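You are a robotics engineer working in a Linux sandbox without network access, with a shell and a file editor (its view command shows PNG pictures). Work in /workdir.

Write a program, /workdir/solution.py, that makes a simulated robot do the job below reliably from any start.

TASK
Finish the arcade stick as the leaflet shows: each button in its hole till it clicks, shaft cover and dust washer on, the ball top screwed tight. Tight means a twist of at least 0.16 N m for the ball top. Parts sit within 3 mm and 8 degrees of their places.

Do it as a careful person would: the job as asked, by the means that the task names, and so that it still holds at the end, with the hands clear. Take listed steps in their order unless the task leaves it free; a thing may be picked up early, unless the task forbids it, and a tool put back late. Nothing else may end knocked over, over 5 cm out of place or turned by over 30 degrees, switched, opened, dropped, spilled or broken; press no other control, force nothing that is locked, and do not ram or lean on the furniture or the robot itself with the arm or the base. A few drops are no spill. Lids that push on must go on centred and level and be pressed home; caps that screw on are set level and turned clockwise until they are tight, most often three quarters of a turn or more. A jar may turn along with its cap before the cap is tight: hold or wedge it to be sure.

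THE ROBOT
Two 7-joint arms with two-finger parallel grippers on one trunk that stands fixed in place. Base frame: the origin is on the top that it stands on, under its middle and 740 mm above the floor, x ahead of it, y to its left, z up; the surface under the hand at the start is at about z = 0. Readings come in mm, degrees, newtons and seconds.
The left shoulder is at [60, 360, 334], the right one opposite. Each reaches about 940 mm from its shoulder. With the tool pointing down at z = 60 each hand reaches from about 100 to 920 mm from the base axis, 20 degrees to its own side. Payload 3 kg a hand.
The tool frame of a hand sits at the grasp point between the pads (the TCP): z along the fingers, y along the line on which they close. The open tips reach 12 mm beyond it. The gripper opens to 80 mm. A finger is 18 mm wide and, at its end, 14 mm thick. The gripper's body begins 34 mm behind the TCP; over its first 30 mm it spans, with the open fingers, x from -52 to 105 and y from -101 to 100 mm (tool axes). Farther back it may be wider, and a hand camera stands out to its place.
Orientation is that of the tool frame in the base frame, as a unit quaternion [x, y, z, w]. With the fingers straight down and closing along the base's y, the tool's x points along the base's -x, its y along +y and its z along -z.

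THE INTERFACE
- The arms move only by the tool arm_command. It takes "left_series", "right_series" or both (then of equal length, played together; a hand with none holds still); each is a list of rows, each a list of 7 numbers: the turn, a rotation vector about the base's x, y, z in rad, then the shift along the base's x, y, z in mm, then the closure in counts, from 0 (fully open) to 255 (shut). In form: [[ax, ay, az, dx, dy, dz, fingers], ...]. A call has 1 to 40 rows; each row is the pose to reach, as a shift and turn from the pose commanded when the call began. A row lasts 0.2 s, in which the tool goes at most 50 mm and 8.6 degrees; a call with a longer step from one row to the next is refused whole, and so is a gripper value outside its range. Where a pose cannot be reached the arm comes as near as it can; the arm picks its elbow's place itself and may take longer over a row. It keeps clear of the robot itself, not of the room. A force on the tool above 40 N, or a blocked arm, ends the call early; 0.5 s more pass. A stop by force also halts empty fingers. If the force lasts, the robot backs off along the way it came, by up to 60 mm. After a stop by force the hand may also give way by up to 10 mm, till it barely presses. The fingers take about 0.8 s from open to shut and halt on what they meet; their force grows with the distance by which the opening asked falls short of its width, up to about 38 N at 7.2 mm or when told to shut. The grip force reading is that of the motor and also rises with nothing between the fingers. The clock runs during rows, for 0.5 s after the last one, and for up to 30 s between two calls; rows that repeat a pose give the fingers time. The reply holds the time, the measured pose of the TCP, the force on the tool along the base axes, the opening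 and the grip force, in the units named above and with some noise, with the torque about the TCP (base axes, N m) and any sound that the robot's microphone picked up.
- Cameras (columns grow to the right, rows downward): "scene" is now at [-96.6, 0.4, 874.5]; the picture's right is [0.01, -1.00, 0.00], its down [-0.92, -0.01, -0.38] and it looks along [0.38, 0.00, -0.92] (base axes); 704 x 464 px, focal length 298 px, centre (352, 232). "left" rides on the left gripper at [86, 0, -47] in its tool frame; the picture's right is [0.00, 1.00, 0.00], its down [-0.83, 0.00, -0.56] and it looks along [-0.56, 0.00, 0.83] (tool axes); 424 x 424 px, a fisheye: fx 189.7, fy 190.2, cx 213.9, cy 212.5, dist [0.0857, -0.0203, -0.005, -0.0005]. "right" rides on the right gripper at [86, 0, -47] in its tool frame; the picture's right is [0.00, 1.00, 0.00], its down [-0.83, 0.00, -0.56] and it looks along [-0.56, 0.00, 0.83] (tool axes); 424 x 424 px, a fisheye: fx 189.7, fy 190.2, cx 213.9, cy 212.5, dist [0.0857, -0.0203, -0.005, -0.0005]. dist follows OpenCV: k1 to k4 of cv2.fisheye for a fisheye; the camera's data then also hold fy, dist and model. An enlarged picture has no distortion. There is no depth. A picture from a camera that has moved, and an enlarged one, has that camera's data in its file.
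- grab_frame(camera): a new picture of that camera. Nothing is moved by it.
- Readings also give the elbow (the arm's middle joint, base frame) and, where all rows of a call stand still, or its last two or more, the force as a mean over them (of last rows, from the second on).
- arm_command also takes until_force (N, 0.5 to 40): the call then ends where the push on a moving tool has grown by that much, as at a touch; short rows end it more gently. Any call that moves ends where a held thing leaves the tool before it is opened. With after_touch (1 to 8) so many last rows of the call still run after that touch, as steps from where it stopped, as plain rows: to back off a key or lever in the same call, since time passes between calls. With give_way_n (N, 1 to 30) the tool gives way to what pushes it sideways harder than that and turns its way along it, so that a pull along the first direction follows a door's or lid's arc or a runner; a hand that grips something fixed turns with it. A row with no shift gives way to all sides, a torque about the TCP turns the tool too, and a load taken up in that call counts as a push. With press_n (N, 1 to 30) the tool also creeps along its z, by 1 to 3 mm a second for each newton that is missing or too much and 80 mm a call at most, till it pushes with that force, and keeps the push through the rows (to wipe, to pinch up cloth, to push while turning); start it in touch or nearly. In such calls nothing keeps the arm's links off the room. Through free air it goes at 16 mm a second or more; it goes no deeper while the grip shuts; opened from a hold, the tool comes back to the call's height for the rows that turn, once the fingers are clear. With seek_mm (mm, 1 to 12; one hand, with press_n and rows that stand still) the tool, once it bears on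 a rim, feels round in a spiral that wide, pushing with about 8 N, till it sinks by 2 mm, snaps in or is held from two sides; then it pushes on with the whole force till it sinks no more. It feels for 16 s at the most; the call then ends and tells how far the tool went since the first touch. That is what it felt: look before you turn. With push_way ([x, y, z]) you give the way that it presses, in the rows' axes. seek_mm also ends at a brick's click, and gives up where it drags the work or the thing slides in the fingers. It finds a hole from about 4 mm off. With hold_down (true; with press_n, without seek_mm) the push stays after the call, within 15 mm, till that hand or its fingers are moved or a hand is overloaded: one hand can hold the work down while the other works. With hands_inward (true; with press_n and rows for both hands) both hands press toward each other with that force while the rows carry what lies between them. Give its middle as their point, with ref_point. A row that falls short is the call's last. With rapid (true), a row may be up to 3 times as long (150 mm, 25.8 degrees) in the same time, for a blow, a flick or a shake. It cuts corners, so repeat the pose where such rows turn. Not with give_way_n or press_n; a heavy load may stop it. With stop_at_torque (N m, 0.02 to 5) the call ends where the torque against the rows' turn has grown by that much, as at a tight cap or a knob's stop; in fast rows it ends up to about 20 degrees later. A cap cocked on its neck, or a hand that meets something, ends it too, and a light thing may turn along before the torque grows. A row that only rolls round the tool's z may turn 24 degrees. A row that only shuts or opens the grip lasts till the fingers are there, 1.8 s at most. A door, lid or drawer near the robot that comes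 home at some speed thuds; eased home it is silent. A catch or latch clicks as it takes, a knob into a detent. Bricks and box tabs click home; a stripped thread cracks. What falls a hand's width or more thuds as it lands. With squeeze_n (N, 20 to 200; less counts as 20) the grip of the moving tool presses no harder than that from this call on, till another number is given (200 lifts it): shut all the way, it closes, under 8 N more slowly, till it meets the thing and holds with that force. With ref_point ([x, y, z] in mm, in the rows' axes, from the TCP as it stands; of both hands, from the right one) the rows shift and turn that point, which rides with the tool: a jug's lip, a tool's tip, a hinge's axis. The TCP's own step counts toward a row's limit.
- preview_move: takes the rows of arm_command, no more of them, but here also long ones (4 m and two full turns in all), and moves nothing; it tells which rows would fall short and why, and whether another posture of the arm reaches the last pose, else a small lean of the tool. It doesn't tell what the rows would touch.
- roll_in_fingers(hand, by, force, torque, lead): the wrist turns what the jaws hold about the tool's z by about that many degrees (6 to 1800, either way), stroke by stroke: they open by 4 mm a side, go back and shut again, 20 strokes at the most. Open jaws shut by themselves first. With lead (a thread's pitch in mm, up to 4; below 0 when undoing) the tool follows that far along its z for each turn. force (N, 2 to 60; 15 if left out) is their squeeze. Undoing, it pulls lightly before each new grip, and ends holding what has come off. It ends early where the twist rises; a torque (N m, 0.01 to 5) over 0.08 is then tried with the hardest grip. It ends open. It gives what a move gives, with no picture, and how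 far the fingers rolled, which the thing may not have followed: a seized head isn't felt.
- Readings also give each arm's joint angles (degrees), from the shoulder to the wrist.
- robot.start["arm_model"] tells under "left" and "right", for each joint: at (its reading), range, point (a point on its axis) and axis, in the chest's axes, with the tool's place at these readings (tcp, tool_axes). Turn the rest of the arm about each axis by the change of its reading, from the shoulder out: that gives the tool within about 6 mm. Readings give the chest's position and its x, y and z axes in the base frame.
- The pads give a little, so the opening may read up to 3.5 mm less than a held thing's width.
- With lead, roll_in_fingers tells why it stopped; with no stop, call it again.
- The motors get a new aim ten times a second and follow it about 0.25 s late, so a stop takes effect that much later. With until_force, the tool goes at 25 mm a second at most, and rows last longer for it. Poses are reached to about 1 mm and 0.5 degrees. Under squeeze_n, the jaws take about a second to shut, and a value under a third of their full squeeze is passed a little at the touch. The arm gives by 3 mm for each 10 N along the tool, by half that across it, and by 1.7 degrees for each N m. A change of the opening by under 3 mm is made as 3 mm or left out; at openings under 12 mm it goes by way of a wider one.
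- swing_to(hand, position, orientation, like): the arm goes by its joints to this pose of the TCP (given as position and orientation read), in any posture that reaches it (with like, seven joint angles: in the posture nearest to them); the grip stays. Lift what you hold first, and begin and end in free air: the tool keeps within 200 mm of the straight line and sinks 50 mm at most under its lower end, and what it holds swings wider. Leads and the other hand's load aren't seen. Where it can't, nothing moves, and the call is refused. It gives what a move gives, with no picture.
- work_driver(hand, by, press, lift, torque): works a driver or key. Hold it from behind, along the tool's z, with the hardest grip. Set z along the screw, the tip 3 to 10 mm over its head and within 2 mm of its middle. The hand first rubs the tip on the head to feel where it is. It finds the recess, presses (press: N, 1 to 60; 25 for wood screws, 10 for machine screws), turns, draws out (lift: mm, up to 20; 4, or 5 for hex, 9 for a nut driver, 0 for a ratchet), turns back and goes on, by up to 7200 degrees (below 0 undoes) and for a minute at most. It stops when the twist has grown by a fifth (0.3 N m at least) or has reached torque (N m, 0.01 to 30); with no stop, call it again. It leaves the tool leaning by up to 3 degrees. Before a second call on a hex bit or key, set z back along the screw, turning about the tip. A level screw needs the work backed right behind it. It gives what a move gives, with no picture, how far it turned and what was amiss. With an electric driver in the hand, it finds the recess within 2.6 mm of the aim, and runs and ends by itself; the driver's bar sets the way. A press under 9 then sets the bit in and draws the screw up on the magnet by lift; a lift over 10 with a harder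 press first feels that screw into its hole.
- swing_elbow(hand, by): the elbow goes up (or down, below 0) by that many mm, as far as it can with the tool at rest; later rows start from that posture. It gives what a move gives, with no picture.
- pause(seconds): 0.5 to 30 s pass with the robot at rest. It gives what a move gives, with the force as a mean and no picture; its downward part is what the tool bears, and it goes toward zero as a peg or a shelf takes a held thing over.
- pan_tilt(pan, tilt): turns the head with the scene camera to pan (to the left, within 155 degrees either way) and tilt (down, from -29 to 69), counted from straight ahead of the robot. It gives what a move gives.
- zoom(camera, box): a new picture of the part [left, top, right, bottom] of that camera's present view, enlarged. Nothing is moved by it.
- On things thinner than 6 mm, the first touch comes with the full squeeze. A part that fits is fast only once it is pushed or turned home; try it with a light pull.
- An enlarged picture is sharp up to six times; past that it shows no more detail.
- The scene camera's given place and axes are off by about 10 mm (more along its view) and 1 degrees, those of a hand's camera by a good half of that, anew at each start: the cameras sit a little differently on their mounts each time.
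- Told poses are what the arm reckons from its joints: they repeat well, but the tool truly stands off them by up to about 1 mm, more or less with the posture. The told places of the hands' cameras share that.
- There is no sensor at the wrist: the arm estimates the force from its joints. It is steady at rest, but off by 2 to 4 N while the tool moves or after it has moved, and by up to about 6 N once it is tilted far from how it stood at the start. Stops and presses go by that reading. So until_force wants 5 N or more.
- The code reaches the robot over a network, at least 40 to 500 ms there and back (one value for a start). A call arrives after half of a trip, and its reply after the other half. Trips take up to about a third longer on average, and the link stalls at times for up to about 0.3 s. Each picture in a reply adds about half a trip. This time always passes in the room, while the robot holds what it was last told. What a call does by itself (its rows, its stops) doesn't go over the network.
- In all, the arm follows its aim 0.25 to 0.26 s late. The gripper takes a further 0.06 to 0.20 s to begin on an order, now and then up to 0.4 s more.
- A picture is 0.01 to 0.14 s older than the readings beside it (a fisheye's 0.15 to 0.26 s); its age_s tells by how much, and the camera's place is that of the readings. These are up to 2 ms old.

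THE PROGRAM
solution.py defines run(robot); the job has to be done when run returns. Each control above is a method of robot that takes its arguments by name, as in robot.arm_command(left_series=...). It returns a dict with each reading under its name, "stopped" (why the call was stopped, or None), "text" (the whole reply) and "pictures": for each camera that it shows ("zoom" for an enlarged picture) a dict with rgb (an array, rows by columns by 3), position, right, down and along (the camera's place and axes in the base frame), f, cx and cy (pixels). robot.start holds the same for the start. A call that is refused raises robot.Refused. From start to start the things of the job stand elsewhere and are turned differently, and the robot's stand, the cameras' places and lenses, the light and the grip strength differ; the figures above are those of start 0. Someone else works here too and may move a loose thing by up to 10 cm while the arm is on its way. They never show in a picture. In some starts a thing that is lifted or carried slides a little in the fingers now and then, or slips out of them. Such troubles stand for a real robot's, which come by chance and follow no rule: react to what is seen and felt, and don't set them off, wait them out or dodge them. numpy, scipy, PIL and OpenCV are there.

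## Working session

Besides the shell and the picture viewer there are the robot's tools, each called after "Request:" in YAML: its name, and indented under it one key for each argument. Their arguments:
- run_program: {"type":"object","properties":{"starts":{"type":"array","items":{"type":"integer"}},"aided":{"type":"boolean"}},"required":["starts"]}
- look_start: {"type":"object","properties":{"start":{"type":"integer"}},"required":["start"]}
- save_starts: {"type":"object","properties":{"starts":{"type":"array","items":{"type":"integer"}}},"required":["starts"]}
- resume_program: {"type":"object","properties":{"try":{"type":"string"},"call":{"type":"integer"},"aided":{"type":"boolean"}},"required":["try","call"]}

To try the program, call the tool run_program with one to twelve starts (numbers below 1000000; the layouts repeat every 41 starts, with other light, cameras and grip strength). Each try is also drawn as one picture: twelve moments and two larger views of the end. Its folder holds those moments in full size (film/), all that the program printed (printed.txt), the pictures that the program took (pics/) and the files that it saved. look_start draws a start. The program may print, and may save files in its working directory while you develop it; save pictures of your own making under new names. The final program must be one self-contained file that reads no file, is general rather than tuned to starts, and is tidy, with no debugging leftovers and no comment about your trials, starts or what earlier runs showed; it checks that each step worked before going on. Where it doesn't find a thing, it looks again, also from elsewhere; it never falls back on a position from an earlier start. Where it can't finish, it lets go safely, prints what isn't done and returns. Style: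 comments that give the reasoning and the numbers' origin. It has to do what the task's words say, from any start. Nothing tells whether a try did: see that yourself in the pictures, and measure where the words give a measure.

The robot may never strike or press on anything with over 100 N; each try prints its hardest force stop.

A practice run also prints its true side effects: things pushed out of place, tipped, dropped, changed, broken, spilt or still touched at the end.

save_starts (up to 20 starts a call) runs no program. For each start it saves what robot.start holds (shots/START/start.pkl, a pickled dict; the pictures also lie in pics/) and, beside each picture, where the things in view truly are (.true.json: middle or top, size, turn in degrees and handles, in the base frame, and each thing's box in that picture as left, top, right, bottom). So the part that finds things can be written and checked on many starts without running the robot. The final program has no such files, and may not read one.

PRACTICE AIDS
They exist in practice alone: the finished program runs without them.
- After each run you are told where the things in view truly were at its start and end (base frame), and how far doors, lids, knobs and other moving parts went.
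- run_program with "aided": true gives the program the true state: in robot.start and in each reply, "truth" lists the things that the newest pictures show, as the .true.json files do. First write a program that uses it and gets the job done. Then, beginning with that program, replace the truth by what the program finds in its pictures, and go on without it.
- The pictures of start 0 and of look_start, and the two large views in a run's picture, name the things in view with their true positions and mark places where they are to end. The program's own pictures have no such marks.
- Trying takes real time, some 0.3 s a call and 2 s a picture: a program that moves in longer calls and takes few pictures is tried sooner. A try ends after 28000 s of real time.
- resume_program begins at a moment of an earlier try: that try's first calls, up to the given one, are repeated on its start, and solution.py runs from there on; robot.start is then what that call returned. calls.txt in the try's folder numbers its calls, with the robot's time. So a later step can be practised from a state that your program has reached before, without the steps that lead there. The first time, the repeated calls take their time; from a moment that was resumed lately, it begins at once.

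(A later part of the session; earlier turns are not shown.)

```bash
cd /workdir; ls; ls src dev tools runs; wc -l src/*.py; cat src/a_geometry.py src/b_things.py
```

```text
__pycache__
dev
pics
runs
shots
solution.py
src
start0
tools
dev:
ba1.pkl
ba1.py
base.py
build.sh
chroma.py
hook.py
lib.py
picio.py
prof.py
t1.py
t2.py
t3.py
t4.py
t5.py
t6.py
t7.py
trace.py
x1.py
x2.py

runs:
001_start0
003_start14
003_start17
003_start18
003_start6
004_start0
005_start0
006_start0
007_start0
008_start11
008_start16
008_start18
008_start4
008_start5
008_start7
009_start0
010_start0
011_start0
012_start0
013_start1
013_start10
013_start14
013_start17
013_start18
013_start4
013_start6
013_start9
014_start0
015_start0
016_start0
017_start0
017_start11
017_start12
017_start4
018_start0
018_start1
018_start2
018_start3
019_start0

src:
a_geometry.py
b_things.py
c_vision.py
d_arms.py
e_table.py
f_planning.py
g_job.py

tools:
mont.py
show.sh
  117 src/a_geometry.py
  219 src/b_things.py
  175 src/c_vision.py
  207 src/d_arms.py
  196 src/e_table.py
  172 src/f_planning.py
  340 src/g_job.py
 1426 total
"""Finish the arcade stick: seven buttons, shaft cover, dust washer and ball top.

The scene camera maps the table. The hand cameras, first calibrated on the holes of the case,
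measure each part before it is taken, again in the fingers, and again where it was put. A part
that cannot go in as it is held is set down upright on a free spot and taken anew.
Lengths are in mm, angles in degrees, forces in N; places are in the base frame.
"""
import copy
from collections import namedtuple

import cv2
import numpy as np
from scipy.spatial.transform import Rotation

# ------------------------------------------------------------------------------------ geometry

EX, EY, UP = np.eye(3)


def unit(v):
    return v / (np.linalg.norm(v, axis=-1, keepdims=True) + 1e-12)


def distance(a, b):
    return float(np.linalg.norm(np.subtract(a, b)))


def angle(a, b):
    return float(np.degrees(np.arccos(np.clip(unit(a) @ unit(b), -1, 1))))


def wrap(degrees):
    return (degrees + 180) % 360 - 180


def heading(v):
    return float(np.degrees(np.arctan2(v[1], v[0])))


def spin(vector):
    return Rotation.from_rotvec(vector).as_matrix()


def turn(axis, degrees):
    return spin(np.radians(degrees) * axis)


def axes_about(z):
    """Right-handed axes (columns) whose third is z."""
    z = unit(z)
    x = unit(np.cross(EY if abs(z[1]) < 0.9 else EX, z))
    return np.column_stack([x, np.cross(z, x), z])


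def at_height(point, z):
    return np.array([point[0], point[1], z], float)


def circle(count):
    a = np.linspace(0, 2 * np.pi, count, endpoint=False)
    return np.column_stack([np.cos(a), np.sin(a), np.zeros(count)])


def grid(*ticks):
    return np.stack(np.meshgrid(*ticks, indexing="ij"), -1).reshape(-1, len(ticks))


def disc(radius):
    """A round kernel; the radius is in pixels."""
    size = 2 * int(round(radius)) + 1
    return cv2.getStructuringElement(cv2.MORPH_ELLIPSE, (size, size))


class Body:
    """Something with a place (at) and axes of its own (the columns of axes)."""

    def __init__(self, at, axes=np.eye(3)):
        self.at, self.axes = np.array(at, float), axes

    def local(self, points):
        return (points - self.at) @ self.axes

    def world(self, points):
        return self.at + np.asarray(points) @ self.axes.T

    def placed(self, at, axes=None):
        other = copy.copy(self)
        other.at, other.axes = np.array(at, float), self.axes if axes is None else axes
        return other

    def moved(self, step):
        """Shifted by step[:3] and turned about its own place by the rotation vector step[3:]."""
        return self.placed(self.at + step[:3], spin(step[3:]) @ self.axes)

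    def seen_from(self, frame):
        return self.placed(frame.local(self.at), frame.axes.T @ self.axes)

    def carried_by(self, frame):
        return self.placed(frame.world(self.at), frame.axes @ self.axes)


class Box(Body):
    def __init__(self, x, y, z):
        spans = np.sort(np.array([x, y, z], float))
        super().__init__(spans.mean(1))
        self.half = (spans[:, 1] - spans[:, 0]) / 2

    def blocks(self, points, eye):
        """Whether it stands between each point and the eye."""
        start = self.local(points)
        way = self.local(eye) - start + 1e-9
        first, last = np.sort([(-self.half - start) / way, (self.half - start) / way], 0)
        return np.maximum(first.max(-1), 0) < np.minimum(last.min(-1), 1)

    def skin(self, spacing):
        points = grid(*[np.linspace(-h, h, int(np.ceil(2 * h / spacing)) + 1) for h in self.half])
        return self.world(points[np.isclose(np.abs(points), self.half).any(1)])


# ---------------------------------------------------------------------------------- the things

class Shape:
    """A turned shape: its outer profile as (radius, height above its middle), from the foot up.

    grip is the height at which the pads take it, topple the tilt from which it still settles
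    upright when let go (about half of its tipping angle), bore the radius of a through hole.
    """

    def __init__(self, profile, grip, topple, bore=0.):
        self.r, self.h = np.array(profile, float).T
        self.grip, self.topple, self.bore = grip, topple, bore
        self.radius, self.foot, self.top = self.r.max(), self.h[0], self.h[-1]


def button_shape(less):
    """Body, flange and domed cap; the small button is the large one with 3 mm less radius."""
    profile = [(13.3, 0), (14.75, 1.5), (14.75, 20.4), (16.5, 20.4), (16.5, 24), (15.5, 24.8),
               (12.4, 24.8), (12.4, 27.2), (11.3, 28.1), (5, 29.1)]
    return Shape([(r - less, h - 14.5) for r, h in profile], grip=7.7, topple=15)


# All sizes were measured in calibrated pictures of the parts.
LARGE, SMALL = button_shape(0), button_shape(3)
TUBE = Shape([(6.5, -13.5), (6.5, 13.5)], grip=6, topple=7, bore=4.8)
RING = Shape([(19, -1), (19, 1)], grip=0, topple=40, bore=7.2)
# The ball is a sphere of 35 mm, cut flat 15.5 mm under its middle, where its hole is.
SPHERE = Shape([(17.5 * np.cos(a), 17.5 * np.sin(a)) for a in np.linspace(-1.088, 1.56, 22)],
               grip=0, topple=12)
SHAFT = Shape([(4.5, 0), (4.5, 28), (3, 28), (3, 37)], grip=0, topple=0)

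Kind = namedtuple("Kind", "name colour shape")
RED, YELLOW, BLUE, GREEN = (Kind(f"{colour} button", colour, LARGE)
                            for colour in ("red", "yellow", "blue", "green"))
ORANGE = Kind("orange button", "orange", SMALL)
COVER = Kind("shaft cover", "white", TUBE)
WASHER = Kind("dust washer", "white", RING)
BALL = Kind("ball top", "red", SPHERE)
STICK = Kind("shaft", "white", SHAFT)

# The leaflet's steps in its order. A seat is where the part's middle ends, from the middle of
# the panel: to the right, toward the START hole, and up.
Step = namedtuple("Step", "kind seat")
STEPS = [Step(RED, (86, 22, -5.9)), Step(YELLOW, (49, 24, -5.9)), Step(BLUE, (12, 12, -5.9)),
         Step(BLUE, (86, -17, -5.9)), Step(RED, (47, -15, -5.9)), Step(GREEN, (8, -27, -5.9)),
         Step(ORANGE, (-22, 58, -5.9)),
         Step(COVER, (-78, -8, 13.5)), Step(WASHER, (-78, -8, 1)), Step(BALL, (-78, -8, 44))]
BUTTON_STEPS, (COVER_STEP, WASHER_STEP, BALL_STEP) = STEPS[:7], STEPS[7:]
PANEL = 52.5  # height of the panel over the table

# Points on the edges that a camera should see, the directions across them (outward), and the
# colour on their inner side.
Edges = namedtuple("Edges", "points normals colour")


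def ring_edges(middle, axes, radius, eye, colour):
    out = circle(40) @ axes.T
    points = middle + radius * out
    return Edges(points, unit(np.cross(np.cross(axes[:, 2], out), eye - points))
                 * np.sign((eye - middle) @ axes[:, 2]), colour)


def line_edges(start, end, normal, eye, colour):
    points = np.linspace(start, end, int(distance(start, end) / 4))
    across = unit(np.cross(end - start, eye - points))
    return Edges(points, across * np.sign(across @ normal)[:, None], colour)


class Part(Body):
    def __init__(self, kind, at, axis=UP):
        super().__init__(at, axes_about(np.asarray(axis, float)))
        self.kind, self.shape = kind, kind.shape

    @property
    def axis(self):
        return self.axes[:, 2]

    @property
    def foot(self):
        return self.at + self.shape.foot * self.axis

    @property
    def tilt(self):
        tilt = angle(self.axis, UP)
        return min(tilt, 180 - tilt) if self.shape.bore else tilt

    @property
    def depth(self):
        """How far its lowest point lies under its middle."""
        rise = self.axis[2]
        return float((self.shape.r * np.sqrt(max(0., 1 - rise ** 2)) - self.shape.h * rise).max())

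    def resting(self, level):
        return self.placed(at_height(self.at, level + self.depth))

    def skin(self):
        s = self.shape
        rings = zip(np.r_[s.r[0] / 2, s.r, s.r[-1] / 2], np.r_[s.foot, s.h, s.top])
        return self.world(np.vstack([r * circle(16) + h * UP for r, h in rings]))

    def blocks(self, points, eye):
        s, way = self.shape, unit(eye - points)
        nearest = ((self.at - points) * way).sum(1)
        # Starting 1 mm out and allowing 0.2 mm keeps an edge from hiding itself.
        steps = np.maximum(nearest + np.linspace(-1, 1, 25)[:, None] * max(s.radius, s.top), 1)
        p = self.local(points + steps[..., None] * way)
        r = np.hypot(p[..., 0], p[..., 1])
        return ((r < np.interp(p[..., 2], s.h, s.r, left=0, right=0) - 0.2) & (r > s.bore)).any(0)

    def edges(self, eye):
        """Its outline, where the surface turns away from the eye, and the mouth of its bore."""
        s, e = self.shape, self.local(eye)
        if s is SPHERE:
            sight = axes_about(eye - self.at)
            back = s.radius ** 2 / distance(eye, self.at)
            rim = ring_edges(self.at + back * sight[:, 2], sight,
                             np.sqrt(s.radius ** 2 - back ** 2), eye, self.kind.colour)
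            return [rim]
        r, h = np.r_[0, s.r, 0], np.r_[s.foot, s.h, s.top]
        lengths = np.hypot(np.diff(r), np.diff(h))
        out, up = np.diff(h) / lengths, -np.diff(r) / lengths
        around = circle(56)
        points, normals = [], []
        facing = out[:, None] * (around @ e - r[:-1, None]) + (up * (e[2] - h[:-1]))[:, None] > 0
        for k in range(1, len(lengths)):
            if up[k] * out[k - 1] - out[k] * up[k - 1] > 0:  # a convex corner
                way = around[facing[k - 1] != facing[k]]
                p = r[k] * way + h[k] * UP
                n = unit(np.cross(np.cross(UP, way), e - p))
                mean = (out[k - 1] + out[k]) * way + (up[k - 1] + up[k]) * UP
                points.append(p)
                normals.append(n * np.sign((n * mean).sum(1))[:, None])
        for k in np.flatnonzero(out > 0.3):
            cosine = (r[k] - up[k] * (e[2] - h[k]) / out[k]) / max(np.hypot(*e[:2]), 1e-6)
            for side in (-1, 1) if abs(cosine) < 1 else ():
                way = turn(UP, heading(e) + side * np.degrees(np.arccos(cosine)))[:, 0]
                t = (np.arange(0.75, lengths[k], 1.5) / lengths[k])[:, None]
                points.append((r[k] + t * (r[k + 1] - r[k])) * way
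                              + (h[k] + t * (h[k + 1] - h[k])) * UP)
                normals.append(np.tile(out[k] * way + up[k] * UP, (len(t), 1)))
        points, normals = self.world(np.vstack(points)), np.vstack(normals) @ self.axes.T
        # An edge with the part itself behind it hardly shows.
        shows = ~self.blocks(points + 0.8 * normals, 2 * points - eye)
        found = [Edges(points[shows], normals[shows], self.kind.colour)]
        if s.bore and abs(e[2]) > s.top:
            mouth = self.world(np.sign(e[2]) * s.top * UP)
            found.append(ring_edges(mouth, self.axes, s.bore, eye, "white"))
        return found


class Case(Body):
    """Its place is the middle of its panel. done lists the steps whose parts are on it."""
    HALF = np.array([132., 87.])
    STRIPE = (112., -73.4, 1.4)  # the orange line: half length, place, half width
    DISC = 12.  # radius of the black disc round the shaft

    def __init__(self, at, yaw, done):
        super().__init__(at_height(at, PANEL), turn(UP, yaw))
        self.done = done

    def seated(self, step):
        return Part(step.kind, self.world(step.seat))

    def mouth(self, step):
        return self.world(at_height(step.seat, 0))

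    def fittings(self):
        return [self.seated(step) for step in self.done] + [Part(STICK, self.mouth(COVER_STEP))]

    def block(self):
        x, y = self.HALF
        return Box((-x, x), (-y, y), (-PANEL, -1.5)).carried_by(self)

    def covers(self, point, margin=0.):
        return bool((np.abs(self.local(point)[:2]) < self.HALF + margin).all())

    def blocks(self, points, eye):
        return np.any([thing.blocks(points, eye) for thing in [self.block(), *self.fittings()]], 0)

    def edges(self, eye):
        half, v, width = self.STRIPE
        found = [line_edges(self.world([-half, v + side * width, 0]),
                            self.world([half, v + side * width, 0]),
                            side * self.axes[:, 1], eye, "bright") for side in (-1, 1)]
        for step in BUTTON_STEPS:
            if step in self.done:
                for points, normals, colour in self.seated(step).edges(eye):
                    shows = points[:, 2] > self.at[2]
                    found.append(Edges(points[shows], normals[shows], colour))
            else:
                found.append(ring_edges(self.mouth(step) - 0.7 * UP, self.axes,
                                        step.kind.shape.r[1] + 0.3, eye, "dark"))
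        if WASHER_STEP in self.done:
            return found + self.seated(WASHER_STEP).edges(eye)[:1]
        return found + [ring_edges(self.mouth(COVER_STEP), self.axes, self.DISC, eye, "dark")]


class Board(Body):
    """The wooden board with three pegs on which the washer lies; its place is the washer's peg."""
    X, Y, HEIGHT = (-26., 70.), (-28., 72.), 10.
    SEAT = 22.  # how high the washer lies
    PEGS, PEG_HEIGHT = np.array([(0., 0., 0.), (24., 47., 0.), (47., 1., 0.)]), 26.

    def corners(self):
        return self.world([(self.X[i], self.Y[j], 0) for i, j in ((0, 0), (1, 0), (1, 1), (0, 1))])

    def covers(self, point):
        x, y, _ = self.local(point)
        return self.X[0] < x < self.X[1] and self.Y[0] < y < self.Y[1]

    def edges(self, eye):
        corners = self.corners() + self.HEIGHT * UP
        return [line_edges(a, b, np.cross(b - a, UP), eye, "white")
                for a, b in zip(corners, np.roll(corners, -1, 0))]

    def blocks(self, points, eye):
        return Box(self.X, self.Y, (0, self.HEIGHT - 1)).carried_by(self).blocks(points, eye)
```

```bash
cd /workdir; cat src/c_vision.py src/d_arms.py
```

```text
# ------------------------------------------------------------------------- measuring by camera

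# Colours as (log red/green, log green/blue), which shading hardly changes; read off pictures.
COLOURS = [("table", 0.25, 0.42), ("table", 0.30, 0.58), ("white", 0.02, 0.02),
           ("white", 0.10, 0.12), ("teal", -0.7, 0.0), ("red", 1.0, 0.2), ("red", 1.0, 0.48),
           ("red", 0.7, 0.1), ("orange", 0.72, 0.78), ("orange", 0.63, 0.47),
           ("yellow", 0.27, 1.1), ("green", -0.45, 0.6), ("blue", -0.3, -0.42)]
COLOUR_NAMES = np.array([c[0] for c in COLOURS])
COLOUR_VALUES = np.array([c[1:] for c in COLOURS], np.float32)


def chroma(rgb):
    logs = np.log(np.maximum(rgb, 0) + 6)  # the 6 tames the grain in dark pixels
    return logs[..., :2] - logs[..., 1:]


def colour_gap(rgb, colour):
    values = COLOUR_VALUES[COLOUR_NAMES == colour]
    return np.linalg.norm(chroma(rgb)[..., None, :] - values, axis=-1).min(-1)


def name_colours(rgb, cast=0.):
    """The name of each pixel's nearest colour."""
    gaps = ((chroma(rgb)[..., None, :] - cast - COLOUR_VALUES) ** 2).sum(-1)
    return COLOUR_NAMES[gaps.argmin(-1)]


class View(Body):
    """A picture without distortion. Its axes are right, down and along; screens are the things
    that may stand in the way of what is looked at."""

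    def __init__(self, rgb, at, axes, f, centre, screens=()):
        super().__init__(at, axes)
        self.rgb, self.f, self.centre, self.screens = rgb, f, np.array(centre), list(screens)

    def pixels(self, points):
        p = self.local(points)
        return self.centre + self.f * p[..., :2] / np.maximum(p[..., 2:], 1)

    def rays(self, pixels):
        p = (np.asarray(pixels) - self.centre) / self.f
        return unit(np.concatenate([p, np.ones_like(p[..., :1])], -1) @ self.axes.T)

    def on_level(self, pixels, z):
        rays = self.rays(pixels)
        return self.at + rays * (z - self.at[2]) / rays[..., 2:]

    def shows(self, points, margin=3):
        pixels = self.pixels(points)
        return ((pixels > margin) & (pixels < np.array(self.rgb.shape[1::-1]) - margin)).all(-1)

    def sample(self, points):
        pixels = (self.pixels(points) - 0.5).astype(np.float32)
        return cv2.remap(self.rgb, pixels, None, cv2.INTER_CUBIC, borderMode=cv2.BORDER_REPLICATE)

    def hidden(self, points, screens):
        blocked = np.zeros(len(points), bool)
        for screen in screens:
            blocked |= screen.blocks(points, self.at)
        return blocked


def trace(view, body, reach, screens=()):
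    """Looks across each visible edge of the body, up to reach either way, for the real edge.

    Gives the points, their normals, how far out the real edges lie, and how sure each is (0..1).
    """
    found = [(np.zeros((0, 3)), np.zeros((0, 3)), np.zeros(0), np.zeros(0))]
    groups = body.edges(view.at)
    every = np.vstack([group.points for group in groups])
    seen = view.shows(every)
    seen[seen] = ~view.hidden(every[seen], [body, *view.screens, *screens])
    ends = np.cumsum([len(group.points) for group in groups])
    for (points, normals, colour), keep in zip(groups, np.split(seen, ends[:-1])):
        if not keep.any():
            continue
        points, normals = points[keep], normals[keep]
        pixel = view.local(points)[:, 2].mean() / view.f
        pace = max(pixel / 2, reach / 16, 0.12)
        count = int(np.ceil(reach / pace)) + 1
        offsets = pace * np.arange(-count, count + 1)

        def across(by):
            rgb = view.sample(points[:, None] + (offsets + by)[:, None] * normals[:, None])
            return np.maximum(cv2.GaussianBlur(rgb, (7, 1), 1.2), 0)

        change = (across(pace) - across(-pace)) / (across(0).mean(1, keepdims=True) + 30)
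        if colour in ("dark", "bright"):
            strength = np.maximum(change.sum(-1) * (1 if colour == "dark" else -1), 0)
        else:
            strength = np.abs(change).sum(-1)
        if colour not in ("dark", "bright", "white"):
            # Glare bleaches the outer millimetre of a glossy part, so its colour counts deeper in.
            inside = np.minimum(*[colour_gap(across(-4 * pace - d), colour) for d in (0, 1.5)])
            strength *= np.clip((colour_gap(across(4 * pace), colour) - inside) / 0.3, 0, 1)
        # Of two like edges the nearer one wins.
        best = np.argmax(strength * np.exp(-0.7 * (offsets / reach) ** 2), 1)
        inner = np.clip(best, 1, len(offsets) - 2)
        before, peak, after = (strength[np.arange(len(best)), inner + k] for k in (-1, 0, 1))
        between = np.clip((after - before) / (4 * peak - 2 * before - 2 * after + 1e-6), -1, 1)
        sure = peak ** 2 / (peak ** 2 + 0.08 ** 2) * (best == inner)  # 0.08 is twice the grain
        found.append((points, normals, offsets[inner] + pace * between, sure))
    return [np.concatenate(column) for column in zip(*found)]


def levers(points, normals, pivot):
    """How far each edge goes outward for a shift of its body, and for a turn about the pivot."""
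    return np.hstack([normals, np.cross(points - pivot, normals)])


def robust_step(rows, offsets, sure, reach, spread, strayed):
    """The step that best explains the offsets, with stray edges weighed down. The unknowns have
    already strayed so far from their first guess, which is good to within spread."""
    scale = max(reach / 4, 0.2)
    step, weights = np.zeros(len(spread)), sure
    for _ in range(6):
        # Neighbouring edge points share their errors, so each counts as good to 1 mm only.
        normal = rows.T @ (weights[:, None] * rows) + np.diag(spread ** -2.)
        step = np.linalg.solve(normal, rows.T @ (weights * offsets) - strayed / spread ** 2)
        weights = sure / (1 + ((offsets - rows @ step) / scale) ** 2) ** 2
    return step


def support(views, body, screens=()):
    """The share of the body's visible edges that the pictures confirm."""
    total = count = 0
    for view in views:
        near = max(0.5, distance(view.at, body.at) / view.f)
        _, _, offsets, sure = trace(view, body, 2.5 * near, screens)
        total += (sure * np.exp(-0.5 * (offsets / near) ** 2)).sum()
        count += len(sure)
    return total / max(count, 30)


def fit(views, body, shift, tilt, reaches=(4, 2.5, 1.5, 1), screens=(), frame=np.eye(3)):
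    """Moves the body till its edges lie on those in the pictures. shift and tilt tell how far
    it may be from the guess, along and about the axes of frame."""
    spread = np.r_[np.broadcast_to(shift, 3), np.radians(np.broadcast_to(tilt, 3))]
    basis, strayed = np.kron(np.eye(2), frame), np.zeros(6)
    for reach in reaches:
        traces = [trace(view, body, reach, screens) for view in views]
        points, normals, offsets, sure = map(np.concatenate, zip(*traces))
        step = robust_step(levers(points, normals, body.at) @ basis, offsets, sure, reach,
                           spread, strayed)
        strayed += step
        body = body.moved(basis @ step)
    return body


def calibrate(views, case, error, spread, case_spread):
    """Finds the camera's error and the case's place with which all views agree on its edges.
    The views stand where the camera was told to be; the spreads tell what to trust how far."""
    spread = np.r_[np.repeat(spread, 3), case_spread, case_spread, 0.01, 0.01, 0.01, case_spread / 3]
    spread[[3, 4, 5, 9, 10, 11]] *= np.pi / 180
    strayed = np.r_[error, np.zeros(6)]
    for reach in (10, 8, 5, 3, 2, 1.5, 1, 1):
        rows, traces = [], []
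        for view in views:
            view = corrected(view, strayed[:6])
            points, normals, *found = trace(view, case, max(reach, 1.5 * view.at[2] / view.f))
            rows.append(np.hstack([-levers(points, normals, view.at) @ np.kron(np.eye(2), view.axes),
                                   levers(points, normals, case.at)]))
            traces.append(found)
        step = robust_step(np.vstack(rows), *map(np.concatenate, zip(*traces)), reach, spread,
                           strayed)
        strayed += step
        case = case.moved(step[6:])
    return strayed[:6], case


def corrected(camera, error):
    """The camera where it truly is; the error is a shift and a turn in its own axes."""
    return camera.placed(camera.world(error[:3]), camera.axes @ spin(error[3:]))


# ---------------------------------------------------------------------------- cameras and arms

def told_place(picture):
    axes = np.column_stack([picture["right"], picture["down"], picture["along"]])
    return Body(picture["position"], Rotation.from_matrix(axes).as_matrix())


class Camera:
    """error is how the camera truly stands from its told place: a shift and a turn, own axes."""

    def __init__(self, robot, name):
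        self.robot, self.name, self.error = robot, name, np.zeros(6)
        self.lens = robot.start["pictures"][name]
        self.size = np.array(self.lens["rgb"].shape[1::-1], float)
        self.told = told_place(self.lens)

    def pixels(self, place, points):
        lens, p = self.lens, place.local(points)
        flat = p[:, :2] / np.maximum(p[:, 2:], 1)
        if lens.get("model") == "fisheye":
            r = np.linalg.norm(flat, axis=1, keepdims=True) + 1e-9
            t = np.arctan(r)
            flat *= t * (1 + sum(k * t ** (2 * n + 2) for n, k in enumerate(lens["dist"]))) / r
        return flat * lens["f"] + [lens["cx"], lens["cy"]]

    def zoom(self, points):
        """An enlarged picture that holds these points."""
        pixels = self.pixels(corrected(self.told, self.error), points)
        low, high = np.clip([pixels.min(0), pixels.max(0)], 0, self.size)
        half = self.size / 2 * np.clip(((high - low) / self.size).max(), 1 / 6, 0.99)
        middle = np.clip((low + high) / 2, half + 1, self.size - half - 1)
        box = np.r_[middle - half, middle + half].tolist()
        picture = self.robot.zoom(camera=self.name, box=box)["pictures"]["zoom"]
        self.told = told_place(picture)
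        place = corrected(self.told, self.error)
        rgb = cv2.GaussianBlur(picture["rgb"].astype(np.float32), (0, 0), 0.7)
        return View(rgb, place.at, place.axes, picture["f"], (picture["cx"], picture["cy"]))


class Pose(Body):
    """A place of the tool. At yaw 0 and pitch 0 it points down with its camera toward the robot;
    a pitch below 0 leans it toward the camera's side. The jaws always close level."""

    def __init__(self, at, yaw, pitch=0.):
        super().__init__(at, turn(UP, yaw) @ np.diag([-1., 1., -1.]) @ turn(EY, pitch))
        self.yaw, self.pitch = float(yaw), float(pitch)

    def raised(self, by):
        return self.placed(self.at + by * UP)

    def toward(self, other, share):
        return Pose(self.at + share * (other.at - self.at),
                    self.yaw + share * (other.yaw - self.yaw),
                    self.pitch + share * (other.pitch - self.pitch))

    def steps_to(self, other, length, degrees):
        """How many steps of that length or turn it is to the other pose."""
        return max(distance(self.at, other.at) / length,
                   np.hypot(other.yaw - self.yaw, other.pitch - self.pitch) / degrees)


def finger_boxes(opening):
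    """Pads and shanks in the tool's frame, as measured in pictures."""
    y = opening / 2
    return [box for s in (-1, 1) for box in (Box((-9, 9), (s * y, s * (y + 15)), (-6, 12)),
                                             Box((-10.5, 10.5), (s * y, s * (y + 26)), (-34, -6)))]


# The rest of the hand, likewise: its bar, the lug on its back, the camera and its stalk.
HAND_BOXES = [Box((-21, 21), (-104, 101), (-70, -34)), Box((-31, 31), (-104, 101), (-105, -70)),
              Box((-52, -31), (-17, 17), (-87, -47)), Box((72, 110), (-15, 15), (-88, -47)),
              Box((30, 72), (-15, 15), (-110, -80))]


def closure_for(opening):
    return int(round(255 * np.clip(1 - opening / 80, 0, 1)))


SHOULDER = np.array([60., 360., 334.])  # the left one


class Arm:
    def __init__(self, robot, side):
        self.robot, self.side, self.sign = robot, side, 1 if side == "left" else -1
        self.shoulder = SHOULDER * [1, self.sign, 1]
        # Parked here it hides nothing from the scene camera and is out of the other's way.
        self.home = Pose([330, 660 * self.sign, 400], 20 * self.sign)
        self.camera, self.closure = Camera(robot, side), 0
        self.mount = self.camera.told.seen_from(self.told_tool(robot.start))
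        self.held = None  # the part in the fingers, in the tool's frame
        self.read(robot.start)

    def told_tool(self, reply):
        axes = Rotation.from_quat(reply[f"{self.side}_orientation"]).as_matrix()
        return Body(reply[f"{self.side}_position"], axes)

    def note(self, tool):
        self.tool = tool
        self.camera.told = self.mount.carried_by(tool)
        # The last joint tells which way round the tool is wound.
        rough = heading(tool.at - self.shoulder) + self.sign * self.joints[6]
        yaw = rough + wrap(heading(tool.axes[:, 1]) - 90 - rough)
        along = Pose(tool.at, yaw).axes.T @ tool.axes[:, 2]
        self.pose = Pose(tool.at, yaw, np.degrees(np.arctan2(along[0], along[2])))

    def read(self, reply):
        """Takes in a reply; tells whether the call ran through."""
        self.joints = reply[f"{self.side}_joint angles"]
        self.note(self.told_tool(reply))
        self.text, self.opening = reply["text"], reply[f"{self.side}_gripper_width"]
        self.force = np.array(reply[f"{self.side}_force"])
        return not reply["stopped"] and "out of reach" not in self.text

    def rows(self, poses, start):
        rows, last = [], np.zeros(3)
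        for pose in poses:
            vector = Rotation.from_matrix(pose.axes @ start.axes.T).as_rotvec()
            # Past half a turn the vector goes on growing instead of jumping to the other side.
            last = min(vector, vector - 2 * np.pi * unit(vector), key=lambda v: distance(v, last))
            rows.append([*last.tolist(), *(pose.at - start.at).tolist(), self.closure])
        return rows

    def command(self, rows, **options):
        return self.read(self.robot.arm_command(**{f"{self.side}_series": rows}, **options))

    def stay(self, count=1, **options):
        return self.command([[0., 0., 0., 0., 0., 0., self.closure]] * count, **options)

    def go(self, *path, pace=45., **options):
        """Along straight lines through these poses, easing in and out of each, at pace mm a row.
        Rows count from the measured pose, which also takes out any standing error."""
        poses = []
        for start, end in zip([self.pose, *path], path):
            steps = start.steps_to(end, pace, 7.5)
            ramp = 0.35 if pace > 5 else 1.
            speeds = np.array([1.])
            while speeds.sum() < steps or speeds[0] > ramp:
                count = np.arange(1, len(speeds) + 2)
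                speeds = np.minimum(1, ramp * np.minimum(count, count[::-1]))
            poses += [start.toward(end, share) for share in speeds.cumsum() / speeds.sum()]
        poses.append(poses[-1])  # time to settle
        start = self.tool
        for first in range(0, len(poses), 40):
            if not self.command(self.rows(poses[first:first + 40], start), **options):
                return False
            start = poses[first:first + 40][-1]
        return True

    def reaches(self, *path):
        poses = []
        for start, end in zip([self.pose, *path], path):
            count = int(start.steps_to(end, 400, 30)) + 1
            poses += [start.toward(end, (k + 1) / count) for k in range(count)]
        reply = self.robot.preview_move(**{f"{self.side}_series": self.rows(poses, self.tool)})
        return "every row is in reach" in reply["text"]

    def set_jaws(self, opening, **options):
        self.closure = closure_for(opening)
        self.stay(**options)

    def look(self, points):
        """An enlarged picture of these points, with the own hand as what may hide them."""
        view = self.camera.zoom(np.asarray(points))
        # The picture tells the orientation more finely than the reading. Its place is taken from
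        # the reading, so that what is seen and what is moved share one frame.
        self.note(Body(self.tool.at, self.camera.told.axes @ self.mount.axes.T))
        view.at, view.screens = self.eye(self.tool).at, self.screens()
        return view

    def screens(self):
        return [box.carried_by(self.tool) for box in finger_boxes(self.opening) + HAND_BOXES[:1]]

    def eye(self, pose):
        """The true place of the camera, were the tool at this pose."""
        return corrected(self.mount.carried_by(pose), self.camera.error)

    def easy_yaw(self, at):
        """The last joint's range of 328 degrees lies about the arm's heading, 45 degrees inward."""
        return heading(at - self.shoulder) - 45 * self.sign

    def unwound(self, at, yaw):
        """The turn of this yaw that the last joint can take."""
        return self.easy_yaw(at) + wrap(yaw - self.easy_yaw(at))

    def wrist(self, pose):
        """The wrist joint lies 210 mm behind the tool and 88 mm off its axis, toward the arm."""
        back = pose.world([0, 0, -210])
        return back + 88 * unit(np.cross(pose.axes[:, 2],
                                         np.cross(self.shoulder - back, pose.axes[:, 2])))

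    def strain(self, pose):
        """A price for poses near the end of the elbow's or the last joint's range."""
        span = distance(self.wrist(pose), self.shoulder)
        twist = abs(pose.yaw - self.easy_yaw(pose.at))
        return (0.3 * max(0., 300 - span, span - 620) + 3 * max(0., 225 - span, span - 710)
                + 0.5 * max(0., twist - 110))

    def effort(self, pose):
        """A small price for the way there, to settle ties."""
        return 0.004 * distance(self.pose.at, pose.at) + 0.02 * abs(self.pose.yaw - pose.yaw)


def around(point, radius):
    """Points that frame a ball of this radius, for a picture."""
    return point + radius * unit(grid(*[(-1., 0., 1.)] * 3))
```

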